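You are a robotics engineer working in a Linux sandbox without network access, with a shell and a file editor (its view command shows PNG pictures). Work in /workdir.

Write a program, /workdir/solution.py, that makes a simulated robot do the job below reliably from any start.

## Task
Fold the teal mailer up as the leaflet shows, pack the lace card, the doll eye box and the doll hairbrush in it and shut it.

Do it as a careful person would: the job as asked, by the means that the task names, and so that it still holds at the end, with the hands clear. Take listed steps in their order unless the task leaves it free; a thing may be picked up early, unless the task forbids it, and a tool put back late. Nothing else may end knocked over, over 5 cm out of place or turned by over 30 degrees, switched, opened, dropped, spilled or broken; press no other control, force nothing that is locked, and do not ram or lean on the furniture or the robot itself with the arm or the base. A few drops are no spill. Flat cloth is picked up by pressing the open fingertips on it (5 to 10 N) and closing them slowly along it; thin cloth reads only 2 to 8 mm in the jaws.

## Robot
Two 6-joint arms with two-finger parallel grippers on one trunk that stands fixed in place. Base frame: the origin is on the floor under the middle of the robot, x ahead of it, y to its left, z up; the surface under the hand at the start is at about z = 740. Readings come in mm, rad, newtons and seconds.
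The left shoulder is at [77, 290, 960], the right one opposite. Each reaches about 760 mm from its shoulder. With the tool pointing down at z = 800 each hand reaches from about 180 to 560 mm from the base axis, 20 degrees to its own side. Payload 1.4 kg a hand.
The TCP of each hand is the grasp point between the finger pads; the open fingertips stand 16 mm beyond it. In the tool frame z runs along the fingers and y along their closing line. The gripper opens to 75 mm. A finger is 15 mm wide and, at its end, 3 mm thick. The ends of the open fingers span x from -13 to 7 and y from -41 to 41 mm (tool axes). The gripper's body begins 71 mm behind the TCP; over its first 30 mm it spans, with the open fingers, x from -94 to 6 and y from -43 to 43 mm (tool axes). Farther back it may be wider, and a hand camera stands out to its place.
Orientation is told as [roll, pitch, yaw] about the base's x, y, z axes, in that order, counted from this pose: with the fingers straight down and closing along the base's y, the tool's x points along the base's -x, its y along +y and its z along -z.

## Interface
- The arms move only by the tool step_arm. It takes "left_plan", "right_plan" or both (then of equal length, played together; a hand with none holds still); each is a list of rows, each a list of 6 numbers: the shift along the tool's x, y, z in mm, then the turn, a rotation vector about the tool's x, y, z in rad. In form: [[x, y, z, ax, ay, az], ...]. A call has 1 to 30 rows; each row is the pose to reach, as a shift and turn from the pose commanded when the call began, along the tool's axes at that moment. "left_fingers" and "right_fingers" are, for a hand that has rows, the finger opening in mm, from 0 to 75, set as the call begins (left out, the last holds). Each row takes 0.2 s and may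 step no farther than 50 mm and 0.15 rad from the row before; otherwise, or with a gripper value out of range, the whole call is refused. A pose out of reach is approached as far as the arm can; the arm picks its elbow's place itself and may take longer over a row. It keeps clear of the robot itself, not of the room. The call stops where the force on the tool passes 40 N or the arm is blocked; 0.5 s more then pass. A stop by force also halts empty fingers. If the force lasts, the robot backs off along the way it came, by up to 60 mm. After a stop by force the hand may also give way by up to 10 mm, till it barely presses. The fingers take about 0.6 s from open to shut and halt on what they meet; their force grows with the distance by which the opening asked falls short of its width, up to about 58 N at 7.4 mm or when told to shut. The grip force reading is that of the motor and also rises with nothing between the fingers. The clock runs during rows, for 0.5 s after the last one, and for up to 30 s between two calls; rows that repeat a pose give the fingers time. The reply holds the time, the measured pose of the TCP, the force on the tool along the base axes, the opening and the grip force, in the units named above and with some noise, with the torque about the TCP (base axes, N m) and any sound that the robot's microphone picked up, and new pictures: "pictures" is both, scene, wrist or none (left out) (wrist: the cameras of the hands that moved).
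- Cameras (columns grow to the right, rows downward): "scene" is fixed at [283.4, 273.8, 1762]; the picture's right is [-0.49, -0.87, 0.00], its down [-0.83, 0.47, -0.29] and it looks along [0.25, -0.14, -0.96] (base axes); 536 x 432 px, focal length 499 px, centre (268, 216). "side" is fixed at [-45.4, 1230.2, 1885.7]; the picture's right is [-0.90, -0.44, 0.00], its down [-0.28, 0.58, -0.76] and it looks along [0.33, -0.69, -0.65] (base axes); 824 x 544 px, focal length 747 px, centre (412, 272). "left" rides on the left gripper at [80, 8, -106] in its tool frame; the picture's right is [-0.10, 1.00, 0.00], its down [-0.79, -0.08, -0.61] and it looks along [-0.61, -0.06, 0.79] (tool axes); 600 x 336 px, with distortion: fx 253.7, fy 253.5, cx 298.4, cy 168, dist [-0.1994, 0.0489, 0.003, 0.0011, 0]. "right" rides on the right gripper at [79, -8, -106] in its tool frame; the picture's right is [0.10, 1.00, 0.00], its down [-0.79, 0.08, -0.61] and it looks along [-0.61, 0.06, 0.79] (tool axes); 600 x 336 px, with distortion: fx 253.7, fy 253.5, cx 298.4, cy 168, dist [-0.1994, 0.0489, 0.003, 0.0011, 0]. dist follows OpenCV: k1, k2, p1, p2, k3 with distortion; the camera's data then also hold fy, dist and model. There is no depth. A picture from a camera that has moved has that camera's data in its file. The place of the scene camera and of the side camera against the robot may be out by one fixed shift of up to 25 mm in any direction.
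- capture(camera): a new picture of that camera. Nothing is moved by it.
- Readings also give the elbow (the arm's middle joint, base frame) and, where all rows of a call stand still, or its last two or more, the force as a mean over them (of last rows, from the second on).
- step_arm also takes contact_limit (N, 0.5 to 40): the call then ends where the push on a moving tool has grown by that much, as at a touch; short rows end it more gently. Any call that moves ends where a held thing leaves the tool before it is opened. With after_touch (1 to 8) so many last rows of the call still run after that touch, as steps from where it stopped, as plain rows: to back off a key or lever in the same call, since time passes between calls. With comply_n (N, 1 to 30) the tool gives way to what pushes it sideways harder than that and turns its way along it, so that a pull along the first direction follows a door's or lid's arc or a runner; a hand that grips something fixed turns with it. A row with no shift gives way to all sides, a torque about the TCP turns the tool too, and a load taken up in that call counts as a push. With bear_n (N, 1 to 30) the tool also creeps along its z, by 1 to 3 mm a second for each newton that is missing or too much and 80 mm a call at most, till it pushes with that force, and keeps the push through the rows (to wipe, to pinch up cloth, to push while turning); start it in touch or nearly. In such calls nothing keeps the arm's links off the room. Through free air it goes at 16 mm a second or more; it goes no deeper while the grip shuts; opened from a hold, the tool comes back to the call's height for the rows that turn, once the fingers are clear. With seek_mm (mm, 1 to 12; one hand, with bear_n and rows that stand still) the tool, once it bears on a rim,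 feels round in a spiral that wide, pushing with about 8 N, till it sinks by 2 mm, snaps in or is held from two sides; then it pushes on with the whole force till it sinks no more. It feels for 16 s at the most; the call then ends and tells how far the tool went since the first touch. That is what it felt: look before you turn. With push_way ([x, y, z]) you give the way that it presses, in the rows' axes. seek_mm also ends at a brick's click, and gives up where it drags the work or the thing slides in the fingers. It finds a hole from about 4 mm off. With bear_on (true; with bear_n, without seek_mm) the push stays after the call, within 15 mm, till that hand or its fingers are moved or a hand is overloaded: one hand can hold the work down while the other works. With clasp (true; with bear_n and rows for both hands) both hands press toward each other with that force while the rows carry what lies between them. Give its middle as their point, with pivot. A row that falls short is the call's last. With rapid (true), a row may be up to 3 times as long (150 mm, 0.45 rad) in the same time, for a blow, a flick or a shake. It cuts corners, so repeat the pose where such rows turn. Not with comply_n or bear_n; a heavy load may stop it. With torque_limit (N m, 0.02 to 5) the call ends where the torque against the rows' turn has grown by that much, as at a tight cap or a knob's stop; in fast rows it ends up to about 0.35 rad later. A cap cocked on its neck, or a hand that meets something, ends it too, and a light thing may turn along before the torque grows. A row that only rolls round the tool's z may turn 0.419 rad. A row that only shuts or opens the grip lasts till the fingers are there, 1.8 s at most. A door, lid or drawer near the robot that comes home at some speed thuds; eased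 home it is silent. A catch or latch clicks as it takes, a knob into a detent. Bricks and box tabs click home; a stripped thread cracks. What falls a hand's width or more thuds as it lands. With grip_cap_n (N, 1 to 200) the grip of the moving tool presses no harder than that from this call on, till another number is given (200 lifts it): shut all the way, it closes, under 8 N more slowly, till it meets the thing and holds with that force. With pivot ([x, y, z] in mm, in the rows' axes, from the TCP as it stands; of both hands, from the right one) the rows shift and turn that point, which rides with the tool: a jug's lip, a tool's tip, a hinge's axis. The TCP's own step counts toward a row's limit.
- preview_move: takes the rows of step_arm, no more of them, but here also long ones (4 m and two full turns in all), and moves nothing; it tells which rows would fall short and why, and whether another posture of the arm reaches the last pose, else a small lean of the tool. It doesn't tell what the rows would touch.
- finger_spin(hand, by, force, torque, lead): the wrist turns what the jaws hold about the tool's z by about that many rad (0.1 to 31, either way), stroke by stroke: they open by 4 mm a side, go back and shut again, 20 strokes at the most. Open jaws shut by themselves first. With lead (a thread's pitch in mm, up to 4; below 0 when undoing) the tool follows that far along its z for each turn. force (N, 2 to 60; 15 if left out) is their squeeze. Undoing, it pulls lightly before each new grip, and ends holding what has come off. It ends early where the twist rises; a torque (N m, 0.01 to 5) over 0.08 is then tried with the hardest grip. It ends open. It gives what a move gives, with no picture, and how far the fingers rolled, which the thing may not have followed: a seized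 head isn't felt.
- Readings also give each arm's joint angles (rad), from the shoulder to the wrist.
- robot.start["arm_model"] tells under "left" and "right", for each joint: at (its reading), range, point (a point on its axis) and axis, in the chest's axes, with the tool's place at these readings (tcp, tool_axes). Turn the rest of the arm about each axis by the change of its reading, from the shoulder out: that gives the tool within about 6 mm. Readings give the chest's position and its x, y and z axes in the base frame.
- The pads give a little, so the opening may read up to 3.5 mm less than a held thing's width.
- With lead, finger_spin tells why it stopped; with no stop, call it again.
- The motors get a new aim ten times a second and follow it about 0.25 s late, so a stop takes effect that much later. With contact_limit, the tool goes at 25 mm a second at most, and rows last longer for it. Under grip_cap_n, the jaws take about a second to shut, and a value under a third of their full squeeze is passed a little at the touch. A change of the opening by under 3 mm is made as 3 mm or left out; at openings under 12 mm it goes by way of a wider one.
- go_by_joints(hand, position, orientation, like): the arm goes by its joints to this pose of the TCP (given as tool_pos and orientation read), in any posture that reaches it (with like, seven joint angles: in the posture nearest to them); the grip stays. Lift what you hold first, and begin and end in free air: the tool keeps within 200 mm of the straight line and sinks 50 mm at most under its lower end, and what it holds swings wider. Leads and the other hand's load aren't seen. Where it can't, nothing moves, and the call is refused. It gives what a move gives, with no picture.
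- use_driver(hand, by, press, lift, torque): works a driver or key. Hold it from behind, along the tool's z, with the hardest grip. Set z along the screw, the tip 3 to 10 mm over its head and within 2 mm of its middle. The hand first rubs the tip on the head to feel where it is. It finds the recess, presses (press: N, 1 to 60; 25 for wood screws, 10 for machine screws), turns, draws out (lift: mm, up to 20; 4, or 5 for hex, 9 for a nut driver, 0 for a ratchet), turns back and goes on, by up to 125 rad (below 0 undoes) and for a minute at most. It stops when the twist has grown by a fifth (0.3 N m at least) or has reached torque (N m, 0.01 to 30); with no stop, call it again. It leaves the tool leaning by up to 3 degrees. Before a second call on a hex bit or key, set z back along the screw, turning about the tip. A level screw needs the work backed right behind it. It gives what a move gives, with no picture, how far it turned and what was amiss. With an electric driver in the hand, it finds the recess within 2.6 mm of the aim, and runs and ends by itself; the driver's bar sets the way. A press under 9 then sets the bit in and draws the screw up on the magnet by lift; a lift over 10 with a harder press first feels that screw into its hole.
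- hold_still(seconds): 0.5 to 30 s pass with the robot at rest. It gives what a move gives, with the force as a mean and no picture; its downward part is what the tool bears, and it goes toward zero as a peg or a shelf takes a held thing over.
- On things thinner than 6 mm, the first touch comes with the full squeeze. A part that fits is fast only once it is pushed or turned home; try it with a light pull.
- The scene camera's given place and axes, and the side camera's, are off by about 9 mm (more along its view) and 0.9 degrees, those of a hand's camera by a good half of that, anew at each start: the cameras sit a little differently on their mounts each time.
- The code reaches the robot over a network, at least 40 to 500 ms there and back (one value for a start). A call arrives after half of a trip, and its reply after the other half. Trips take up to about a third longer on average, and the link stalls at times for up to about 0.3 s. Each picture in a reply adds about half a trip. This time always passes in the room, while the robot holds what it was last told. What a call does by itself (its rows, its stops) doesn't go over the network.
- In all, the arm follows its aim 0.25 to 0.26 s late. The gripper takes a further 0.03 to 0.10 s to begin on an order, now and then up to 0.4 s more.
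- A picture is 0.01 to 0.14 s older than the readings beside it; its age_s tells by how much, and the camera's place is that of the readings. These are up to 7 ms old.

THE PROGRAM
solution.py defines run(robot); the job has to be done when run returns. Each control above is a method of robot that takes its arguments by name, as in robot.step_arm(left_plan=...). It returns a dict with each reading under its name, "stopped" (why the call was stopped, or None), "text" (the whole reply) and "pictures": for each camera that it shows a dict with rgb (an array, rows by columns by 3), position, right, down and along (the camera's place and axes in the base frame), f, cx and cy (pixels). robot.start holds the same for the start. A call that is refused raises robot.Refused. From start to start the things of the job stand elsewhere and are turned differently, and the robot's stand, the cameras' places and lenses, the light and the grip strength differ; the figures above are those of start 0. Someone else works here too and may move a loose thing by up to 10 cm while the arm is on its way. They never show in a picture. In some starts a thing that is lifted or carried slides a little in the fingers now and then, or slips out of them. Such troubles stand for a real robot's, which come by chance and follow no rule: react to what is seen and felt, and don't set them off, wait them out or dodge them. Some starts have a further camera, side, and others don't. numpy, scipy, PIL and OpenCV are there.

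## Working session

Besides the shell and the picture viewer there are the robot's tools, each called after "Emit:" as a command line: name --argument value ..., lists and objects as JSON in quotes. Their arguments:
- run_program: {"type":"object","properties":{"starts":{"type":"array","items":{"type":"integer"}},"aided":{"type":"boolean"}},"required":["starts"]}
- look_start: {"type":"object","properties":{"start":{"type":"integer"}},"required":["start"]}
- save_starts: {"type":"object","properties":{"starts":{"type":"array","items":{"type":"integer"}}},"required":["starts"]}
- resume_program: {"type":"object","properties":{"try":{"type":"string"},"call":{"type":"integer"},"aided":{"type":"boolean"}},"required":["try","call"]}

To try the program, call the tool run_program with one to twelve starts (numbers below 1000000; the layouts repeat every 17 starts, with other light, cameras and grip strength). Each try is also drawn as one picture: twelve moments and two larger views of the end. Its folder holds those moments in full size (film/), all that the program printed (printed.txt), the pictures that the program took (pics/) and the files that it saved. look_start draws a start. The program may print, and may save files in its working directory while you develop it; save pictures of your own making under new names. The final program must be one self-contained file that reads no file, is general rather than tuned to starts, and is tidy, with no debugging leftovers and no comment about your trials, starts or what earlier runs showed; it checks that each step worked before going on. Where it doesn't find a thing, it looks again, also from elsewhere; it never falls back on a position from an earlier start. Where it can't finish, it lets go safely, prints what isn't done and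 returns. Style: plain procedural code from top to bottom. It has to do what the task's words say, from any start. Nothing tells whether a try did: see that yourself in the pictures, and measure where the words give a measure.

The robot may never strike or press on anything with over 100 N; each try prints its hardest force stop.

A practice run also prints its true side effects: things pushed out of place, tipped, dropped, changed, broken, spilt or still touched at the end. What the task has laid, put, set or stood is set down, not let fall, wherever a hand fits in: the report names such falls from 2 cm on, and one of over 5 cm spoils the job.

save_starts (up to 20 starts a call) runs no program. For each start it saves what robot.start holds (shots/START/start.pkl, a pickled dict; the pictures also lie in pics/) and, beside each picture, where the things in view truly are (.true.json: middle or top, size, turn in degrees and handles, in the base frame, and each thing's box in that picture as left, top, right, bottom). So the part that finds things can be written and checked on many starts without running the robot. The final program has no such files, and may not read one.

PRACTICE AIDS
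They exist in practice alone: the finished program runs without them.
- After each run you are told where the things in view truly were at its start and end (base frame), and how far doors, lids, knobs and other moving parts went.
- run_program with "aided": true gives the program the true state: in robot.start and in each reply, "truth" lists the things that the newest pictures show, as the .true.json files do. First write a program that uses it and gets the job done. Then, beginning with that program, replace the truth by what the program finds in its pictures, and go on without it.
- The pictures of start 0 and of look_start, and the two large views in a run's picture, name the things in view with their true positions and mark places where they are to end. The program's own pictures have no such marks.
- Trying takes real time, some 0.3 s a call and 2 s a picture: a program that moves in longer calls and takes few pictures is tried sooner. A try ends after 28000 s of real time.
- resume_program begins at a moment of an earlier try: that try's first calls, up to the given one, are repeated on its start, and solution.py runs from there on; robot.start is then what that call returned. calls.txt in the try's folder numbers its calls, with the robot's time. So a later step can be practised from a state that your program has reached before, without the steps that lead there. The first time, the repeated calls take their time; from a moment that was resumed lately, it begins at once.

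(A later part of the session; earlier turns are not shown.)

```bash
cd /workdir && cat src/c_mailer.py src/d_vision.py src/d_vision2.py
```

```text
# ---------------------------------------------------------------- the mailer's model
# The mailer's frame lies on the table under the middle of its floor: u runs to the lid, v to the left.

CARD = 2.8
HALF_DEPTH, HALF_WIDTH, WALL = 61.5, 98.0, 73.0
SIDES = {"left": 1, "right": -1}


def make_panels():
    """Each panel as it lies in the flat blank: its parent, a point on its crease, its way from there, its outline."""
    def both(half):
        return half + [(u, -v) for u, v in half[::-1]]

    ear = [(62.8, 94.5), (131.7, 94.5), (129.5, 127), (115.8, 151.5), (68, 151.5), (63.5, 149)]
    rows = [("floor", None, (0, 0), (1, 0), both([(-61.5, 98), (61.5, 98)])),
            ("front", "floor", (-61.5, 0), (-1, 0), both([(-61.5, 94.5), (-133.8, 94.5), (-133.8, 11), (-127, 8), (-123, 2)])),
            ("back", "floor", (61.5, 0), (1, 0), both([(61.5, 94.5), (134.5, 94.5)])),
            ("lid", "back", (134.5, 0), (1, 0), both([(134.5, 87), (253, 87)])),
            ("tuck", "lid", (253, 0), (1, 0), both([(253, 81.8), (300.4, 81.6), (312.5, 76.1), (318.8, 64.2)]))]
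    sided = [("front ear", "front", 94.5, [(-u, v) for u, v in ear]), ("back ear", "back", 94.5, ear),
             ("wing", "lid", 87, [(135.5, 87), (246, 87), (223.7, 149.9), (186.8, 149.9), (169.8, 138.1), (153.1, 123.1), (142, 107.4)]),
             ("outer", "floor", 98, [(-62.3, 98), (62.3, 98), (62.3, 171), (-62.3, 171)]),
             ("top", "{} outer", 171, [(-58.5, 171), (58.5, 171), (58.2, 178), (-58.2, 178)]),
             ("inner", "{} top", 178, [(-58.2, 178), (58.2, 178), (55.2, 248.2), (-55.2, 248.2)])]
    for side, s in SIDES.items():
        rows += [(f"{side} {name}", parent.format(side), (0, s * crease), (0, s), [(u, s * v) for u, v in outline])
                 for name, parent, crease, outline in sided]
    panels = {}
    for name, parent, crease, way, outline in rows:
        outline = vec(outline)
        if cv2.contourArea(outline.astype(np.float32), True) < 0:
            outline = outline[::-1]
        panels[name] = SimpleNamespace(parent=parent, crease=vec(*crease, CARD / 2), axis=np.cross([*way, 0], UP), outline=outline)
    return panels


PANELS = make_panels()
FOLDS = list(PANELS)[1:]


def make_mailer(x, y, yaw):
    return SimpleNamespace(place=vec(x, y, yaw), angles=dict.fromkeys(FOLDS, 0.0))


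def panel_poses(mailer):
    """For each panel, the pose that takes its points in the flat blank to the world. Angles are in degrees."""
    poses = {"floor": on_table(*mailer.place)}
    for name in FOLDS:
        panel = PANELS[name]
        R = turn(panel.axis * np.radians(mailer.angles[name]))
        poses[name] = poses[panel.parent] @ frame(R, panel.crease - R @ panel.crease)
    return poses


def inside(outline, points):
    a, b = outline, np.roll(outline, -1, 0)
    x, y = points[:, :1], points[:, 1:2]
    crossing = (a[:, 1] > y) != (b[:, 1] > y)
    return (crossing & (x < a[:, 0] + (y - a[:, 1]) * (b[:, 0] - a[:, 0]) / (b[:, 1] - a[:, 1] + 1e-12))).sum(1) % 2 == 1


def make_rims():
    """Points along the panels' outlines: (panel's number, place, outward normal, whether the card is cut there)."""
    rows = []
    for number, panel in enumerate(PANELS.values()):
        for a, b in zip(panel.outline, np.roll(panel.outline, -1, 0)):
            length, (du, dv) = np.linalg.norm(b - a), unit(b - a)
            if length > 10:
                rows += [(number, *(a + (b - a) * t / length), 0, dv, -du, 0) for t in np.linspace(3, length - 3, int(length / 5))]
    rows = vec(rows)
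    joined = sum(inside(panel.outline, rows[:, 1:3] + 0.3 * rows[:, 4:6]) for panel in PANELS.values())
    return rows[:, 0].astype(int), rows[:, 1:4], rows[:, 4:7], joined == 0


RIM_PANEL, RIM_POINT, RIM_NORMAL, RIM_CUT = make_rims()


def carried_by(name):
    """A panel and all that hang on it."""
    return [name] + [n for child in FOLDS if PANELS[child].parent == name for n in carried_by(child)]


def refolded(angles, mailer=None):
    mailer = mailer or S.mailer
    return SimpleNamespace(place=mailer.place, angles={**mailer.angles, **angles})


def ray_hits(poses, eye, points):
    """For rays from the eye through the points: the share of the way at which each meets each panel (else inf)."""
    shares = np.full((len(points), len(PANELS)), np.inf)
    for number, (name, panel) in enumerate(PANELS.items()):
        back = inverse(poses[name])
        e, p = apply(back, eye), apply(back, points)
        face = CARD if e[2] > CARD / 2 else 0.0
        share = (e[2] - face) / (e[2] - p[:, 2] + 1e-12)
        hit = (share > 0) & inside(panel.outline, e + share[:, None] * (p - e))
        shares[hit, number] = share[hit]
    return shares


# ---------------------------------------------------------------- seeing

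# A finger's edges as its camera sees them (tool frame, y from the finger's inner face).
FINGER_CORNERS = vec([[7.22, 2.24, 8.31], [7.24, 7.37, -20.41], [7.68, 21.58, -48.43],
                      [8.73, -0.86, 12.37], [-4.54, -1.52, 10.53], [-45.29, 0.97, -34.16]])


def project(picture, camera, points):
    local = (np.asarray(points, float) - camera[:3, 3]) @ camera[:3, :3]
    depth = np.maximum(local[..., 2], 1e-3)
    x, y = np.clip(local[..., 0] / depth, -9, 9), np.clip(local[..., 1] / depth, -9, 9)
    if "dist" in picture:
        k1, k2, p1, p2, k3 = picture["dist"]
        r = x * x + y * y
        grow = 1 + r * (k1 + r * (k2 + r * k3))
        x, y = x * grow + 2 * p1 * x * y + p2 * (r + 2 * x * x), y * grow + p1 * (r + 2 * y * y) + 2 * p2 * x * y
    return np.stack([picture["f"] * x + picture["cx"], picture.get("fy", picture["f"]) * y + picture["cy"]], -1)


def take_view(name):
    """A new picture, with what is known of its camera's place and of where the arms hide things."""
    view = SimpleNamespace(name=name, picture=call("capture", camera=name)["pictures"][name])
    if name in HANDS:
        arm = S.arms[name]
        view.q, view.way, view.opening = arm.q.copy(), arm.way.copy(), S.reply[name + "_grip_width"]
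        view.torques = weight_torques(arm, arm.q)
        view.camera = true_pose(name) @ true_mount(arm)
    else:
        view.camera = S.fixed_cameras.setdefault(name, camera_pose(view.picture))
    return develop(view, [arm_balls(hand, arm.q, S.reply[hand + "_grip_width"]) for hand, arm in S.arms.items()])


def develop(view, arms):
    rgb = view.picture["rgb"].astype(np.float32)
    view.teal, view.bright = (rgb[..., 1] + rgb[..., 2]) / 2 - rgb[..., 0], rgb[..., 1]
    view.tint, view.free = view.teal / (view.bright + 12), np.ones(rgb.shape[:2], np.float32)
    for middles, radii in arms:
        local = apply(inverse(view.camera), middles)
        seen = (unit(local)[:, 2] > 0.47) & (local[:, 2] > radii + 20)
        sizes = view.picture["f"] * (radii[seen] + (3.5 if view.name in HANDS else 12)) / local[seen, 2]
        for pixel, size in zip(project(view.picture, view.camera, middles[seen]), sizes):
            cv2.circle(view.free, pixel.round().astype(int).tolist(), int(size), 0, -1)
    return view


def sample(image, pixels, outside=0.0):
    return map_coordinates(image, [pixels[..., 1], pixels[..., 0]], order=1, cval=outside)


def from_above(view, image, corner, size, z=TABLE, pitch=2.0):
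    """An image of the view laid on a level plane; its rows run along x and its columns along y from the corner."""
    x, y = np.meshgrid(*[corner[i] + np.arange(0, size[i], pitch) for i in (0, 1)], indexing="ij")
    pixels = project(view.picture, view.camera, np.stack([x, y, np.full_like(x, z)], -1)).astype(np.float32)
    return cv2.remap(image, pixels[..., 0], pixels[..., 1], cv2.INTER_LINEAR)


def profiles(image, pixels, normals, reach):
    offsets = np.arange(-reach - 5, reach + 5.01, 0.5)
    return offsets, sample(image, pixels[:, None] + offsets[None, :, None] * normals[:, None], np.nan)


def step_place(offsets, values, best):
    """The middle of the fall in each profile around its sample number best + 10."""
    falls, rows, near = np.nan_to_num(values[:, :-2] - values[:, 2:]), np.arange(len(best)), np.arange(-4, 5)
    weights = np.clip(falls[rows[:, None], best[:, None] + 9 + near], 0, None)
    weights = np.clip(weights - 0.3 * weights.max(1, keepdims=True), 0, None)
    return offsets[best + 10] + 0.5 * (weights @ near) / (weights.sum(1) + 1e-9)


def picture_normals(view, camera, points, tangents, outward):
    pixels = project(view.picture, camera, points)
    along = unit(project(view.picture, camera, points + 0.3 * tangents) - pixels)
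    normals = np.c_[along[:, 1], -along[:, 0]]
    return pixels, normals * np.sign(((project(view.picture, camera, points + 0.3 * outward) - pixels) * normals).sum(1))[:, None]


def find_rims(view, camera, mailer, reach, among=True):
    """Where the mailer's silhouette and cut edges lie in a picture, within reach pixels of where the model has them."""
    poses, eye, chosen = panel_poses(mailer), camera[:3, 3], np.flatnonzero(np.ones(len(RIM_PANEL), bool) & among)
    stack = vec(list(poses.values()))[RIM_PANEL[chosen]]
    R, origin = stack[:, :3, :3], stack[:, :3, 3]
    flat = RIM_POINT[chosen] + UP * CARD * (((eye - origin) * R[:, :, 2]).sum(1) > CARD / 2)[:, None]
    points, outward = np.einsum("nij,nj->ni", R, flat) + origin, np.einsum("nij,nj->ni", R, RIM_NORMAL[chosen])
    tangents, sight = np.cross(outward, R[:, :, 2]), points - eye
    across = unit(np.cross(tangents, sight))
    across *= np.sign((across * outward).sum(1))[:, None]
    pixel = np.linalg.norm(sight, axis=1, keepdims=True) / view.picture["f"]
    pixels, normals = picture_normals(view, camera, points, tangents, outward)
    shares = ray_hits(poses, eye, np.vstack([points - 0.3 * outward, points + across * pixel, points + 3.5 * across * pixel]))
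    nearest = shares.min(1).reshape(3, -1)
    keep = (nearest[0] > 0.985) & (unit(sight) @ camera[:3, 2] > 0.47) & (sample(view.free, pixels + 2 * normals) > 0.9)
    outline = np.isinf(nearest[1:]).all(0) & (abs((unit(sight) * R[:, :, 2]).sum(1)) > 0.12)
    cut = RIM_CUT[chosen] & (CARD * abs((across * R[:, :, 2]).sum(1)) > 1.1 * pixel[:, 0]) & ((sight * outward).sum(1) < 0)
    keep &= outline | (cut & (nearest[2] > 1.03))
    pixels, normals, outline = pixels[keep], normals[keep], outline[keep, None]
    offsets, teal = profiles(view.teal, pixels, normals, reach)
    tint, bright = [np.nan_to_num(profiles(image, pixels, normals, reach)[1]) for image in (view.tint, view.bright)]
    fall = np.nan_to_num(teal[:, :-4] - teal[:, 4:], nan=-1)[:, 8:-8]
    inner, near, far = tint[:, 5:-15], tint[:, 12:-8], tint[:, 20:]
    fall[~np.where(outline, (bright[:, 20:] > 45) & (far < 0.45 * inner), near < 0.72 * inner) | (inner < 0.19)] = -1
    best = (fall / (1 + (offsets[10:-10] / (2 * reach)) ** 2)).argmax(1)
    found = fall[np.arange(len(best)), best] > np.where(outline[:, 0], 8, 6)
    seen, panels = pixels + step_place(offsets, teal, best)[:, None] * normals, RIM_PANEL[chosen][keep]
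    return SimpleNamespace(panel=panels[found], flat=flat[keep][found], seen=seen[found], normals=normals[found], expected=panels,
                           trust=np.where(outline[found, 0], 1, 0.4))


def rim_misses(view, camera, poses, rims):
    stack = poses[rims.panel]
    points = np.einsum("nij,nj->ni", stack[:, :3, :3], rims.flat) + stack[:, :3, 3]
    return ((project(view.picture, camera, points) - rims.seen) * rims.normals).sum(1)


def fit_pose(pose, find, misses, spread, reaches):
    """Refines a camera's pose by edges; gives it with the information (inverse covariance) that the edges hold."""
    x, information, good = np.zeros(6), np.zeros((6, 6)), 0
    for reach in reaches:
        edges = find(pose @ nudge(x), reach)
        if len(edges.seen) < 12:
            return pose, np.zeros((6, 6)), 0
        for _ in range(4):
            r, Jm = jacobian(lambda y: misses(pose @ nudge(y), edges), x, spread * 1e-3)
            weights = 1 / (1 + (r / (reach / 7)) ** 2) / (reach / 4) ** 2
            information = Jm.T @ (Jm * weights[:, None])
            x = x - np.linalg.solve(information + np.diag(spread ** -2.0), Jm.T @ (weights * r) + x / spread ** 2)
        good = int((abs(r) < 0.6).sum())
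    return pose @ nudge(x), information, good


def locate_camera(view, mailer, spread, reaches):
    poses = vec(list(panel_poses(mailer).values()))
    return fit_pose(view.camera, lambda camera, reach: find_rims(view, camera, mailer, reach),
                    lambda camera, rims: rim_misses(view, camera, poses, rims), spread, reaches)


def find_fingers(view, mount, reach):
    """Where the fingers' edges lie in a hand's picture, within reach pixels of where this mount has them."""
    lines = [(0, 1, 8, (0, 1, 0)), (1, 2, 8, (0, 1, 0)), (0, 3, 1, (0, 0, 1))]
    if view.opening > 20:
        lines += [(3, 4, 3, (0, -1, 0)), (4, 5, 8, (0, -1, 0))]
    rows = []
    for a, b, count, outward in lines:
        along = FINGER_CORNERS[b] - FINGER_CORNERS[a]
        for t in np.linspace(0, 1, count + 2)[1:-1]:
            rows += [vec([FINGER_CORNERS[a] + t * along + (0, view.opening / 2, 0), unit(along), outward]) * (1, s, 1) for s in (-1, 1)]
    points, tangents, outward = vec(rows).transpose(1, 0, 2)
    pixels, normals = picture_normals(view, mount, points, tangents, outward)
    offsets, bright = profiles(view.bright, pixels, normals, reach)
    level = np.log(np.nan_to_num(bright) + 25)
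    rise = np.where(bright[:, 6:-14] < 75, (level[:, 4:] - level[:, :-4])[:, 8:-8], 0)
    best = rise.argmax(1)
    found = rise[np.arange(len(best)), best] > 0.3
    seen = pixels + step_place(offsets, -bright, best)[:, None] * normals
    return SimpleNamespace(points=points[found], seen=seen[found], normals=normals[found])


def locate_mount(view):
    arm = S.arms[view.name]
    return fit_pose(true_mount(arm), lambda mount, reach: find_fingers(view, mount, reach),
                    lambda mount, e: ((project(view.picture, mount, e.points) - e.seen) * e.normals).sum(1),
                    ARM_SPREAD[24:], (20, 12, 6, 3, 3))


def search_mailer(view, yaws):
    """The place (x, y, yaw) at which the mailer, folded as it is, best covers the teal in a view, and the share covered."""
    corner, size, pitch, eye = vec(-250, -900), (1500, 1800), 5.0, view.camera[:3, 3]
    score = from_above(view, np.where(view.tint > 0.25, 1, -0.15).astype(np.float32) * view.free, corner, size, pitch=pitch)
    best = -np.inf, None
    for yaw in yaws:
        shape, place = np.zeros((161, 161), np.float32), S.mailer.place[:2]
        for name, pose in panel_poses(SimpleNamespace(place=(*place, yaw), angles=S.mailer.angles)).items():
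            rays = apply(pose, np.pad(PANELS[name].outline, ((0, 0), (0, 1)))) - eye
            cells = ((eye + rays * (TABLE - eye[2]) / rays[:, 2:])[:, :2] - place) / pitch + 80
            cv2.fillPoly(shape, [np.round(cells[:, ::-1]).astype(np.int32)], 1.0)
        rim = cv2.dilate(shape, np.ones((9, 9))) - shape
        _, value, _, (column, row) = cv2.minMaxLoc(cv2.matchTemplate(score, shape - rim, cv2.TM_CCORR) / shape.sum())
        if value > best[0]:
            best = value, vec(*(corner + pitch * (vec(row, column) + 80)), yaw)
    return best[1], best[0]


# ---------------------------------------------------------------- calibrating

STAND_SPREAD = vec(6, 6, 15, 0.02, 0.02, 0.01)
FIXED_SPREAD = vec(18, 18, 25, 0.016, 0.016, 0.016)
POSE_NOISE = vec(0.3, 0.3, 0.3, 0.0012, 0.0012, 0.0012)


def whitener(information, noise):
    """A matrix that scales a pose's miss to unit spread, given the edges' information and the model's own noise."""
    covariance = np.linalg.inv(information + np.diag((300 * noise) ** -2.0)) + np.diag(noise ** 2)
    return np.linalg.cholesky(np.linalg.inv(covariance)).T


def add_sighting(view, wide):
    """Keeps where a hand's camera stood against the flat blank and against its own fingers."""
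    spread = vec(12, 12, 12, 0.04, 0.04, 0.04) if wide else vec(5, 5, 5, 0.015, 0.015, 0.015)
    camera, information, good = locate_camera(view, S.mailer, spread, (36, 24, 14, 8, 4, 3, 3) if wide else (16, 8, 4, 3, 3))
    mount, mount_information, mount_good = locate_mount(view)
    if good < 60:
        return False
    S.sightings.append(SimpleNamespace(
        hand=view.name, q=view.q, way=view.way, torques=view.torques, stay=len(S.stays) - 1,
        camera=inverse(on_table(*S.mailer.place)) @ camera, white=whitener(information, POSE_NOISE),
        mount=mount, mount_white=whitener(mount_information * (mount_good > 20), 5 * POSE_NOISE)))
    return True


def calibrate():
    """Fits both arms' errors, the stand's and the blank's places to all sightings so far."""
    def misses(x, sighting):
        arm = S.arms[sighting.hand]
        errors, stand, place = x[:30], x[30:36], x[36:]
        mount = arm.mount @ nudge(errors[24:])
        tool = base_pose(arm, errors, stand) @ forward(arm, link_angles(errors, sighting.q, sighting.way, sighting.torques))[0]
        return np.r_[sighting.white @ twist_of(inverse(on_table(*place) @ sighting.camera) @ tool @ mount),
                     sighting.mount_white @ twist_of(inverse(sighting.mount) @ mount)]

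    x = np.r_[S.arms["left"].errors, S.arms["right"].errors, S.stand, np.ravel(S.stays)]
    guess = np.r_[ARM_GUESS, ARM_GUESS, np.zeros(6), np.ravel(S.stays)]
    spread = np.r_[ARM_SPREAD, ARM_SPREAD, STAND_SPREAD, [40, 40, 0.2] * len(S.stays)]
    for _ in range(3):
        normal, slope, sizes = np.diag(spread ** -2.0), (x - guess) / spread ** 2, []
        for sighting in S.sightings:
            used = np.r_[30 * HANDS.index(sighting.hand) + np.arange(30), 60:66, 66 + 3 * sighting.stay + np.arange(3)]
            r, Jm = jacobian(lambda y: misses(y, sighting), x[used], spread[used] * 1e-3)
            weights = np.repeat([1 / (1 + (part ** 2).sum() / 40) for part in (r[:6], r[6:])], 6)
            normal[np.ix_(used, used)] += Jm.T @ (Jm * weights[:, None])
            slope[used] += Jm.T @ (weights * r)
            sizes.append((np.linalg.norm(r[:6]), np.linalg.norm(r[6:])))
        x = x - np.linalg.solve(normal, slope)
    S.arms["left"].errors, S.arms["right"].errors, S.stand = x[:30], x[30:60], x[60:66]
    S.stays = list(x[66:].reshape(-1, 3))
    S.mailer.place = S.stays[-1].copy()
    return vec(sizes)


# ---------------------------------------------------------------- following the mailer

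VIEW_SPREAD = {True: vec(0.6, 0.6, 0.6, 0.002, 0.002, 0.002), False: vec(1.5, 1.5, 1.5, 0.0015, 0.0015, 0.0015)}


def fit_mailer(views, shift, folds, reaches):
    """Fits the mailer's place (off by about shift mm) and these folds (name: degrees of doubt) to its silhouette."""
    names, count = list(folds), 3 + len(folds)
    guess = np.r_[S.mailer.place, [S.mailer.angles[n] for n in names], np.zeros(6 * len(views))]
    spread = np.r_[shift, shift, shift / 150, list(folds.values()), np.ravel([VIEW_SPREAD[v.name in HANDS] for v in views])]

    def shaped(x):
        return SimpleNamespace(place=x[:3], angles={**S.mailer.angles, **dict(zip(names, x[3:count]))})

    x = guess.copy()
    for reach in reaches:
        rims = [find_rims(v, v.camera @ nudge(x[count + 6 * i:][:6]), shaped(x), reach) for i, v in enumerate(views)]
        for _ in range(3):
            steps = spread * 1e-3
            poses = [vec(list(panel_poses(shaped(x + np.eye(len(x))[k] * steps[k] * (k < count))).values())) for k in range(count + 1)]
            normal, slope = np.diag(spread ** -2.0), (x - guess) / spread ** 2
            for i, (view, edges) in enumerate(zip(views, rims)):
                own = np.arange(6) + count + 6 * i
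                r, camera_part = jacobian(lambda y: rim_misses(view, view.camera @ nudge(y), poses[-1], edges), x[own], steps[own])
                camera = view.camera @ nudge(x[own])
                Jm = np.column_stack([(rim_misses(view, camera, poses[k], edges) - r) / steps[k] for k in range(count)] + [camera_part])
                weights, used = edges.trust / (1 + (r / (reach / 7)) ** 2) / (reach / 3) ** 2, np.r_[:count, own]
                normal[np.ix_(used, used)] += Jm.T @ (Jm * weights[:, None])
                slope[used] += Jm.T @ (weights * r)
            x = x - np.linalg.solve(normal, slope)
    S.mailer = shaped(x)
    return [view.camera @ nudge(x[count + 6 * i:][:6]) for i, view in enumerate(views)]


def rim_counts(views, cameras, mailer, names, reach=1.5):
    """For each panel, how many of its rim points are seen where the model has them, and how many should be."""
    among = np.isin(RIM_PANEL, [list(PANELS).index(name) for name in names])
    rims = [find_rims(view, camera, mailer, reach, among) for view, camera in zip(views, cameras)]
    return [sum(np.bincount(getattr(r, part), minlength=len(PANELS)) for r in rims) for part in ("panel", "expected")]


def side_angles(side, outer, bend):
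    """The folds of a side whose two upper creases are bent by so much in all and left to themselves."""
    top = np.interp(bend, (20, 60, 115, 180), (0, 8, 39, 90))
    return {f"{side} outer": outer, f"{side} top": top, f"{side} inner": bend - top}


def scan_fold(views, cameras, name):
    """Sets a fold to the angle, of all that it may have, that the pictures bear out best; an outer wall or the lid with what hangs on it."""
    def support(angles):
        found, expected = rim_counts(views, cameras, refolded(angles), carried_by(name), 2.5)
        weights = [1 if panel in angles else 0.5 for panel in PANELS]
        return weights @ (found - 0.4 * expected) - 0.03 * max([abs(angles[n] - S.mailer.angles[n]) for n in angles])

    if "outer" in name:
        side = name.split()[0]
        choices = [side_angles(side, outer, bend) for outer in range(0, 76, 5) for bend in range(15, 136, 8)] + [side_angles(side, 90, 180)]
    elif name == "lid":
        choices = [{name: lid, "tuck": tuck} for lid in range(0, 64, 3) for tuck in (50, 62, 74)]
        choices += [{name: lid, "tuck": np.interp(lid, (60, 75, 90), (104, 100, 88))} for lid in range(58, 92, 3)]
    else:
        choices = [{name: angle} for angle in range(0, 126, 3 if name == "back" else 5)]
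    S.mailer = refolded(max([{n: S.mailer.angles[n] for n in choices[0]}] + choices, key=support))


def read_mailer(views, changed, shift=10):
    """Finds the mailer's place and folds in pictures, where some may have changed by much. Tells the share that fits."""
    loose = [n for name in changed for n in (carried_by(name) if "outer" in name else [name])]
    folds = {name: 10 if name in loose else 2.5 if angle > 3 else 0.4 for name, angle in S.mailer.angles.items()}
    cameras = fit_mailer(views, shift, folds, (22, 14, 8, 4))
    for name in FOLDS:
        if name in changed:
            scan_fold(views, cameras, name)
    cameras = fit_mailer(views, 3, {name: min(doubt, 4) for name, doubt in folds.items()}, (5, 3, 3))
    found, expected = rim_counts(views, cameras, S.mailer, PANELS)
    return found.sum() / max(expected.sum(), 80)
```

```bash
cd /workdir && cat src/d_vision3.py src/e_start.py src/f_hand.py
```

```text
# ---------------------------------------------------------------- finding the things and the furniture

def oblong(first, last, half):
    return vec([(first, -half), (last, -half), (last, half), (first, half)])


def oval(middle, long, short):
    angles = np.linspace(0, 2 * np.pi, 16, endpoint=False)
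    return np.c_[middle + long * np.cos(angles), short * np.sin(angles)]


# Each thing's parts: outline, bottom, top, and the colours of top and sides relative to the table's.
TAN, WHITE, PURPLE, BROWN = vec(1.25, 1, 0.68), vec(1.3, 1.3, 1.27), vec(0.38, 0.3, 0.52), vec(0.6, 0.46, 0.32)
LOOKS = {"lace card": [(oblong(-38, 38, 20), 6, 8, TAN, 0.7 * TAN), (oblong(-28, 28, 21.5), 0, 14, WHITE, 0.75 * WHITE),
                       (oblong(-6.5, 6.5, 22), 0, 16, PURPLE, PURPLE)],
         "doll eye box": [(oblong(-26, 26, 20), 0, 16, vec(1.4, 1.38, 1.3), 0.8 * PURPLE), (oval(0, 18, 9), 16, 16, 0.9 * WHITE, WHITE)],
         "doll hairbrush": [(oblong(-47, 0, 6.5), 0, 12, TAN, 0.75 * TAN), (oval(22, 25, 17), 0, 8, TAN, 0.75 * TAN),
                            (oval(22, 18, 11), 8, 14, BROWN, BROWN)]}
SIZES = {"lace card": (76, 44), "doll eye box": (52, 40), "doll hairbrush": (94, 34)}
THING_MIDDLE, SURE = TABLE + 8, 0.55


def contrast(ratios):
    """Colours relative to the table's, as logarithms in which hue counts for more than brightness."""
    logs = np.log(ratios)
    level = logs.mean(-1, keepdims=True)
    return np.clip(level, -0.7, 0.3) + 2.5 * (logs - level)


def contrast_map(view, corner, size, pitch):
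    """The contrast to the table on the plane through the things' middles; 0 where that is hidden, teal or furniture."""
    rgb, clear = [from_above(view, image, corner, size, THING_MIDDLE, pitch)
                  for image in (view.picture["rgb"] + np.float32(4), view.free * (view.tint < 0.22))]
    x, y = np.meshgrid(*[corner[i] + np.arange(0, size[i], pitch) - S.station[i] for i in (0, 1)], indexing="ij")
    clear = (clear > 0.9) & (x > -222) & (x < 285) & ((y > np.where(x > 185, 68, 30)) | ((abs(x - 85) < 90) & (abs(y + 145) < 105)))
    if clear.sum() < 50:
        return 0 * rgb
    rough = contrast(np.maximum(rgb, 4) / np.median(rgb[clear], axis=0))
    bare = (clear & (abs(rough).max(2) < 0.2)).astype(np.float32)[..., None]
    table, weight = [cv2.blur(image, (int(90 / pitch),) * 2) for image in (rough * bare, bare)]
    return ((rough - table / (weight[..., None] + 0.05)) * clear[..., None]).astype(np.float32)


def thing_picture(name, yaw, parallax, pitch, blur):
    """How a thing should look in a contrast map, and the patch of the map by which that is judged."""
    half = int((58 + 9 * abs(parallax).max()) / pitch)
    image = np.zeros((2 * half + 1, 2 * half + 1, 3), np.float32)
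    for z in range(0, 17, 2):
        for outline, bottom, top, top_colour, side_colour in LOOKS[name]:
            if bottom <= z <= top:
                cells = (outline @ turn([0, 0, yaw])[:2, :2].T + (z - 8) * parallax) / pitch + half
                colour = contrast(top_colour if z == top else side_colour).tolist()
                cv2.fillPoly(image, [np.round(16 * cells[:, ::-1]).astype(np.int32)], colour, shift=4)
    patch = cv2.dilate(image.any(2).astype(np.float32), cv2.getStructuringElement(cv2.MORPH_ELLIPSE, (1 + 2 * int(7 / pitch),) * 2))
    return cv2.GaussianBlur(image, (0, 0), blur / pitch), patch


def match_thing(view, name, middle, reach, yaws, pitch, taken):
    """How well (up to 1) a thing fits a view near a point, but not at taken ones, and at which place (x, y, yaw)."""
    sight = vec(*middle[:2], THING_MIDDLE) - view.camera[:3, 3]
    parallax, blur = np.clip(sight[:2] / -sight[2], -3, 3), np.linalg.norm(sight) / view.picture["f"]
    corner = vec(middle[:2]) - reach - 62 - 9 * abs(parallax).max()
    seen = contrast_map(view, corner, 2 * (middle[:2] - corner), pitch)
    for place in taken:
        cv2.circle(seen, ((place[:2] - corner)[::-1] / pitch).astype(int).tolist(), int(38 / pitch), (0, 0, 0), -1)
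    best = -1, None
    for yaw in yaws:
        image, patch = thing_picture(name, yaw, parallax, pitch, blur)
        energy = cv2.matchTemplate((seen ** 2).sum(2), patch, cv2.TM_CCORR) + (image ** 2).sum()
        _, fit, _, (column, row) = cv2.minMaxLoc(2 * cv2.matchTemplate(seen, image, cv2.TM_CCORR) / energy)
        if fit > best[0]:
            best = fit, vec(*(corner + pitch * (vec(row, column) + len(image) // 2)), yaw)
    return best


def best_match(view, name, middle, reach, taken=()):
    yaws = np.radians(np.arange(0, 360 if name == "doll hairbrush" else 180, 15))
    place = match_thing(view, name, middle, reach, yaws, 2.5, taken)[1]
    return match_thing(view, name, place, 8, place[2] + np.radians(np.arange(-12, 13, 2)), 1.0, taken)


def locate_thing(view, name, middle, reach):
    """The best fit of a thing, and its place, where none of the other things fits better."""
    taken = []
    for _ in LOOKS:
        fit, place = best_match(view, name, middle, reach, taken)
        if fit < SURE or all(best_match(view, rival, place, 8, taken)[0] < fit for rival in LOOKS if rival != name):
            return fit, place
        taken.append(place)
    return 0, place


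# The other work on the table, counted from the middle of the nearer row of red hair strips: boxes with a rounded skin.
FURNITURE = [((-174, -38, 0), (174, 33, 27), 0), ((-80, -142, 87), (-80, -142, 87), 73), ((-205, -190, 0), (-20, -95, 70), 0),
             ((178, -360, 0), (330, 70, 130), 0), ((212, -360, 0), (330, 70, 280), 0), ((272, 232, 0), (400, 663, 280), 0),
             ((-174, -326, 0), (174, -250, 27), 0)]


def locate_station(views):
    """The middle of the row of red strips that has no other to its left, and how well it was seen."""
    corner, size, pitch, red, seen = vec(100, -700), (750, 1000), 3.0, 0, 0.01
    for view in views:
        rgb = view.picture["rgb"].astype(np.float32)
        red += from_above(view, (rgb[..., 0] > 1.7 * rgb[..., 1] + 5) * view.free, corner, size, TABLE + 18, pitch)
        seen += from_above(view, view.free, corner, size, TABLE + 18, pitch)
    row = np.zeros((141, 121), np.float32)
    for x in np.arange(-140, 141, 56):
        for y, weight in ((0, 1), (288, -1)):
            cv2.ellipse(row, (12 + round(y / pitch), 70 + round(x / pitch)), (8, 5), 0, 0, 360, weight, -1)
    _, fit, _, (column, line) = cv2.minMaxLoc(cv2.matchTemplate(red / seen, cv2.GaussianBlur(row, (0, 0), 2), cv2.TM_CCORR))
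    return corner + pitch * vec(line + 70, column + 12), fit / (row > 0).sum()


# ---------------------------------------------------------------- getting ready

PARKED = {hand: frame(turn([0, 0, 0.5 * s]) @ DOWN, [230, 430 * s, 1020]) for hand, s in SIDES.items()}


def begin(robot):
    S.robot, S.reply, S.stand, S.clicks = robot, robot.start, np.zeros(6), 0
    S.arms = {hand: make_arm(robot.start, hand) for hand in HANDS}
    S.fixed_cameras, S.sightings, S.stays, S.obstacles, S.things, S.packed = {}, [], [], [], {}, []
    S.mailer = make_mailer(400, 150, 0)
    for hand in HANDS:
        here = read_pose(robot.start, hand)
        jump(hand, frame(here[:3, :3], [*here[:2, 3], max(here[2, 3], 1000)]))
        follow(hand, [PARKED[hand]], step=45)


def find_blank():
    """Finds the flat blank roughly: with the scene camera, or else with the left hand's."""
    for lookout in (None, (370, 330, 90, 0), (370, 180, 90, 0)):
        for view in views_from("left", [lookout]) if lookout else [take_view("scene")]:
            place, fit = search_mailer(view, np.radians(np.arange(-60, 61, 3)))
            if fit > 0.6:
                S.mailer.place = place
                S.stays.append(place)
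                return
    raise Trouble("the blank was not found")


def viewpoints(hand, count):
    """Varied poses of a hand from which its camera sees much of the blank, in a short order."""
    arm, room, random, chosen = S.arms[hand], surroundings(hand), np.random.default_rng(len(S.sightings)), []
    middle = spot(40, 0, 0)
    middle = middle + unit(arm.points[0] - middle) * (1, 1, 0) * np.clip(np.hypot(*(arm.points[0] - middle)[:2]) - 510, 0, 130)
    for _ in range(300 * count):
        place = middle + random.uniform((-130, -200, 70), (60, 200, 190))
        heading = np.arctan2(*(place - arm.points[0])[1::-1])
        R = turn([0, 0, heading + random.uniform(-1.6, 1.6)]) @ turn([*random.uniform(-0.6, 0.6, 2), 0]) @ DOWN
        pose = frame(R, place)
        eye, sight = apply(pose, [80, 0, -106]), R @ vec(-0.4, 0, 0.9)
        if sight[2] > -0.65 or np.linalg.norm(eye + sight * (TABLE - eye[2]) / sight[2] - middle) > 110 or place[0] > 560:
            continue
        q, miss = motor_angles(hand, pose, arm.q)
        if miss < 0.5 and min((q - arm.usable[:, 0]).min(), (arm.usable[:, 1] - q).min()) > 0.15 and room(q, 75) > 35:
            chosen.append((q[5], pose))
        if len(chosen) == count:
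            break
    return [pose for _, pose in sorted(chosen, key=lambda c: c[0])]


def learn_arm(hand, count):
    """Looks at the flat blank from many poses and calibrates the arm by it."""
    for number, pose in enumerate(viewpoints(hand, count)):
        travel(hand, pose, 75 * (number % 2))
        call("hold_still", seconds=0.5)
        known = sum(s.hand == hand for s in S.sightings)
        if add_sighting(take_view(hand), wide=known < 4) and known in (0, 1, 3):
            calibrate()
    travel(hand, PARKED[hand], 75)
    return calibrate()


def get_ready():
    """Calibrates both arms and the scene camera on the flat blank, then finds the furniture and the things."""
    for hand in HANDS:
        for _ in range(3):
            if sum(s.hand == hand for s in S.sightings) < 9:
                if not S.sightings or S.sightings[-1].hand == hand:
                    find_blank()
                learn_arm(hand, 12)
    view = take_view("scene")
    S.fixed_cameras["scene"] = view.camera = locate_camera(view, S.mailer, FIXED_SPREAD, (30, 20, 12, 6, 3, 3))[0]
    views = [view] + views_from("right", LOOKOUTS[:3])
    S.station, fit = locate_station(views)
    if fit < 0.3:
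        raise Trouble("the other work on the table was not made out")
    S.obstacles = [(vec(low) + (*S.station, TABLE), vec(high) + (*S.station, TABLE), skin) for low, high, skin in FURNITURE]
    find_things(LOOKS, views)


# ---------------------------------------------------------------- keeping clear

def make_hand_balls():
    """Balls that fill the hand (tool frame): middle, radius and the sign with which each follows the opening."""
    balls = []
    for z, back, thick in ((14, -7.5, 3.3), (6, -10, 4), (-4, -17, 5), (-15, -27, 7), (-28, -39, 11), (-44, -55, 19), (-62, -90, 20)):
        for x in np.linspace(back + thick / 2, 8 - thick / 2, 2 + int((8 - back) / max(thick, 9))):
            balls += [(x, s * thick / 2, z, thick / 2, s) for s in (-1, 1)]
    balls += [(x, y, -86, 16, 0) for x in np.linspace(-80, -8, 4) for y in np.linspace(-31, 31, 4)]
    balls += [(-44, 0, z, 32, 0) for z in (-115, -140, -166)] + [(-82, 0, -112, 16, 0)]
    balls += [(x, 0, z, 8, 0) for x, z in ((0, -120), (20, -119), (40, -118), (60, -117))] + [(88, 0, -113, 22, 0)]
    return vec(balls)


HAND_BALLS = make_hand_balls()
FINGERTIP = HAND_BALLS[:, 2] > -10
THING_BALL = 10.0
PLATFORM = (vec(-300, -430, 815), vec(150, 430, 892), 0)


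def make_panel_sides():
    """For each panel, the lines (normal, distance) around it."""
    sides = np.zeros((len(PANELS), 8, 3))
    for number, panel in enumerate(PANELS.values()):
        hull = cv2.convexHull(panel.outline.astype(np.float32))[:, 0].astype(float)
        normals = unit(np.roll(hull, -1, 0) - hull)[:, ::-1] * (1, -1)
        sides[number] = np.c_[normals, (normals * hull).sum(1)][np.arange(8) % len(hull)]
    return sides


PANEL_SIDES = make_panel_sides()


def arm_balls(hand, q, opening):
    """The middles and radii of balls that fill a hand and its arm at these motor angles."""
    arm = S.arms[hand]
    M, axes, points = forward(arm, link_angles(arm.errors, q, 0, weight_torques(arm, q)))
    middles = apply(M, np.vstack([HAND_BALLS[:, :3] + np.outer(HAND_BALLS[:, 4], (0, opening / 2, 0)), arm.load]))
    along = unit(points[3] - points[2])
    over = np.cross(along, axes[2])
    bend = points[2] + 60 * (0.97 * over + 0.24 * along) * np.sign(np.dot(over, points[2] - points[1]) + 1e-9)
    links = [(points[4] + 25 * axes[4], 38), (points[3], 38), ((points[3] + points[4]) / 2, 36), (points[2], 50)]
    links += [(bend + t * (points[3] - bend), 36) for t in np.linspace(0, 0.8, 5)]
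    links += [(points[1] + t * (points[2] - points[1]), 45) for t in (0.3, 0.55, 0.8)]
    middles = np.vstack([middles, [p for p, _ in links]])
    return apply(base_pose(arm, arm.errors, S.stand), middles), np.r_[HAND_BALLS[:, 3], [THING_BALL] * len(arm.load), [r for _, r in links]]


def panel_gaps(poses, middles, radii):
    """The gap between each panel and each ball."""
    local = np.einsum("pji,pnj->pni", poses[:, :3, :3], middles - poses[:, None, :3, 3])
    beside = (np.einsum("pki,pni->pnk", PANEL_SIDES[..., :2], local[..., :2]) - PANEL_SIDES[:, None, :, 2]).max(2)
    return np.hypot(np.maximum(beside, 0), np.maximum(abs(local[..., 2] - CARD / 2) - CARD / 2, 0)) - radii


def box_gaps(box, middles, radii):
    """The gap between each ball and a box (low corner, high corner, thickness of a rounded skin)."""
    return np.linalg.norm(middles - np.clip(middles, box[0], box[1]), axis=1) - box[2] - radii


def guarded_balls(hand, aim):
    """Balls along an arm's commanded pose, as large as the robot keeps clear of its other arm."""
    M, _, points = forward(S.arms[hand], aim)
    middles = np.vstack([np.linspace(points[2], points[3], 7), np.linspace(points[3], points[4], 3)[1:],
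                         np.linspace(points[5], apply(M, [-44, 0, -100]), 2)])
    return middles, np.r_[[66] * 7, [48] * 4]


def balls_gap(a, b):
    return (cdist(a[0], b[0]) - a[1][:, None] - b[1]).min()


def other(hand):
    return HANDS[1 - HANDS.index(hand)]


def thing_balls(name, place):
    """The middles of balls that fill a thing where it lies."""
    half = vec(SIZES[name]) / 2 - THING_BALL + 1
    return apply(on_table(*place), [(u, v, 8) for u in np.linspace(-half[0], half[0], 5) for v in (-half[1], half[1])])


def things_gap(middles, radii, but=None):
    gaps = [(cdist(thing_balls(name, place), middles) - radii).min() for name, place in S.things.items() if name != but]
    return min(gaps, default=np.inf) - THING_BALL


def surroundings(hand, target=None):
    """A function that tells how much room a hand and its arm have at given motor angles and opening.

    With a thing as their target, the fingers may touch that and the table.
    """
    poses, mate = vec(list(panel_poses(S.mailer).values())), S.arms[other(hand)]
    mate_balls, mate_guard = arm_balls(other(hand), mate.q, mate.opening), guarded_balls(other(hand), mate.aim)
    first = (HAND_BALLS[:, 2] > -35).sum() if target else 0

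    def room(q, opening):
        middles, radii = arm_balls(hand, q, opening)
        gaps = [(middles[:, 2] - TABLE - radii)[first:].min(), panel_gaps(poses, middles, radii).min(), things_gap(middles, radii, target),
                balls_gap((middles, radii), mate_balls) - 10, balls_gap(guarded_balls(hand, q), mate_guard) + 10,
                box_gaps(PLATFORM, middles[:-3], radii[:-3]).min() - 21]
        return min(gaps + [box_gaps(box, middles, radii).min() for box in S.obstacles])
    return room


def joint_line(a, b):
    count = int(np.ceil(max(abs(b - a) / vec(0.07, 0.07, 0.08, 0.12, 0.12, 0.14)))) + 1
    return list(np.linspace(a, b, count + 1)[1:])


def posture(hand, pose):
    """The motor angles for a true pose, or None where it is out of reach."""
    arm = S.arms[hand]
    heading = arm.axes[0, 2] * np.arctan2(*(apply(pose, [-44, 0, -166]) - arm.points[0])[1::-1])
    for seed in (arm.q, *[vec(heading, 0.5, 1.6, 0.6, 1.57, roll) for roll in (0, 1.5, -1.5)]):
        q, miss = motor_angles(hand, pose, seed)
        if miss < 1:
            return q
    return None


def find_way(hand, ends, opening, margin):
    """Motor angles on a way between two ends (motor angles, pose) that keeps a margin from everything, or None."""
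    room, random, stops = surroundings(hand), np.random.default_rng(0), [q for q, _ in ends]
    slack = [(q, room(q, opening)) for q in stops]

    def link(a, b):
        clear = all(room(q, opening) > min([margin] + [gap - 2 + margin * abs(q - e).max() for e, gap in slack]) for q in joint_line(a, b))
        return clear * (1e-3 + np.linalg.norm(b - a))

    links = vec([[0, link(*stops)], [0, 0]])
    for attempt in range(70):
        lengths, previous = dijkstra(links, directed=False, indices=0, return_predecessors=True)
        if np.isfinite(lengths[1]):
            aims, at = [], 1
            while at:
                aims, at = joint_line(stops[previous[at]], stops[at]) + aims, previous[at]
            return aims
        q, pose = ends[attempt % 2]
        stop = motor_angles(hand, raised(pose, random.normal(0, 40, 3) + (UP - pose[:3, 2]) * random.uniform(0, 120)), q)[0]
        if attempt % 5 == 4:
            stop = stop + (motor_angles(hand, PARKED[hand], stops[0])[0] - stop) * random.uniform(0.3, 1, 6)
        stop = np.clip(stop, *(S.arms[hand].usable + (0.15, -0.15)).T)
        if room(stop, opening) > margin:
            links = np.pad(links, (0, 1))
            for i in {0, 1, *np.argsort([np.linalg.norm(s - stop) for s in stops])[:6].tolist()}:
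                links[i, -1] = link(stops[i], stop)
            stops.append(stop)
    return None


def travel(hand, pose, fingers=None):
    """Takes a hand through free air to a true pose, by a detour where the direct way is too tight.

    The other hand makes way if it is idle. Fingers close only half way there, so that they catch nothing they have just left.
    """
    arm, end = S.arms[hand], posture(hand, pose)
    if end is None:
        raise Trouble(f"the {hand} hand cannot reach {pose[:3, 3].round()}")
    mate = other(hand)
    in_way = balls_gap(guarded_balls(hand, end), guarded_balls(mate, S.arms[mate].aim)) < 30
    if in_way and fingertip(mate)[2] > TABLE + 200 and not len(S.arms[mate].load) and pose is not PARKED[hand]:
        travel(mate, PARKED[mate])
    for margin in (22, 15, 9):
        aims = find_way(hand, [(arm.q, true_pose(hand)), (end, pose)], max(fingers or 0, arm.opening), margin)
        if aims:
            aims += [end + np.sign(end - ([arm.q] + aims)[-2]) * (FRICTION + arm.errors[12:18])] * 2
            arm.goal, arm.push, arm.extra = pose, np.zeros(3), np.zeros(3)
            if fingers is not None and fingers < arm.opening - 10 and fingertip(hand)[2] < TABLE + 200:
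                send({hand: aims[:len(aims) // 2]})
                aims = aims[len(aims) // 2:]
            return send({hand: aims}, {hand: fingers})
    raise Trouble(f"the {hand} hand finds no free way to {pose[:3, 3].round()}")


# ---------------------------------------------------------------- placing the fingertips

def attitude(pointing, camera_side):
    """The tool's axes for fingers that point one way, with the hand's camera (tool x) toward another."""
    z = unit(pointing)
    x = unit(camera_side - z * np.dot(camera_side, z))
    return vec([x, np.cross(z, x), z]).T


def leaning(way, degrees):
    """Pointing down, and by so many degrees along a level way."""
    return unit(way) * np.sin(np.radians(degrees)) - UP * np.cos(np.radians(degrees))


def tip_at(R, point, tip=TIP):
    return frame(R, vec(point) - R @ tip)
```

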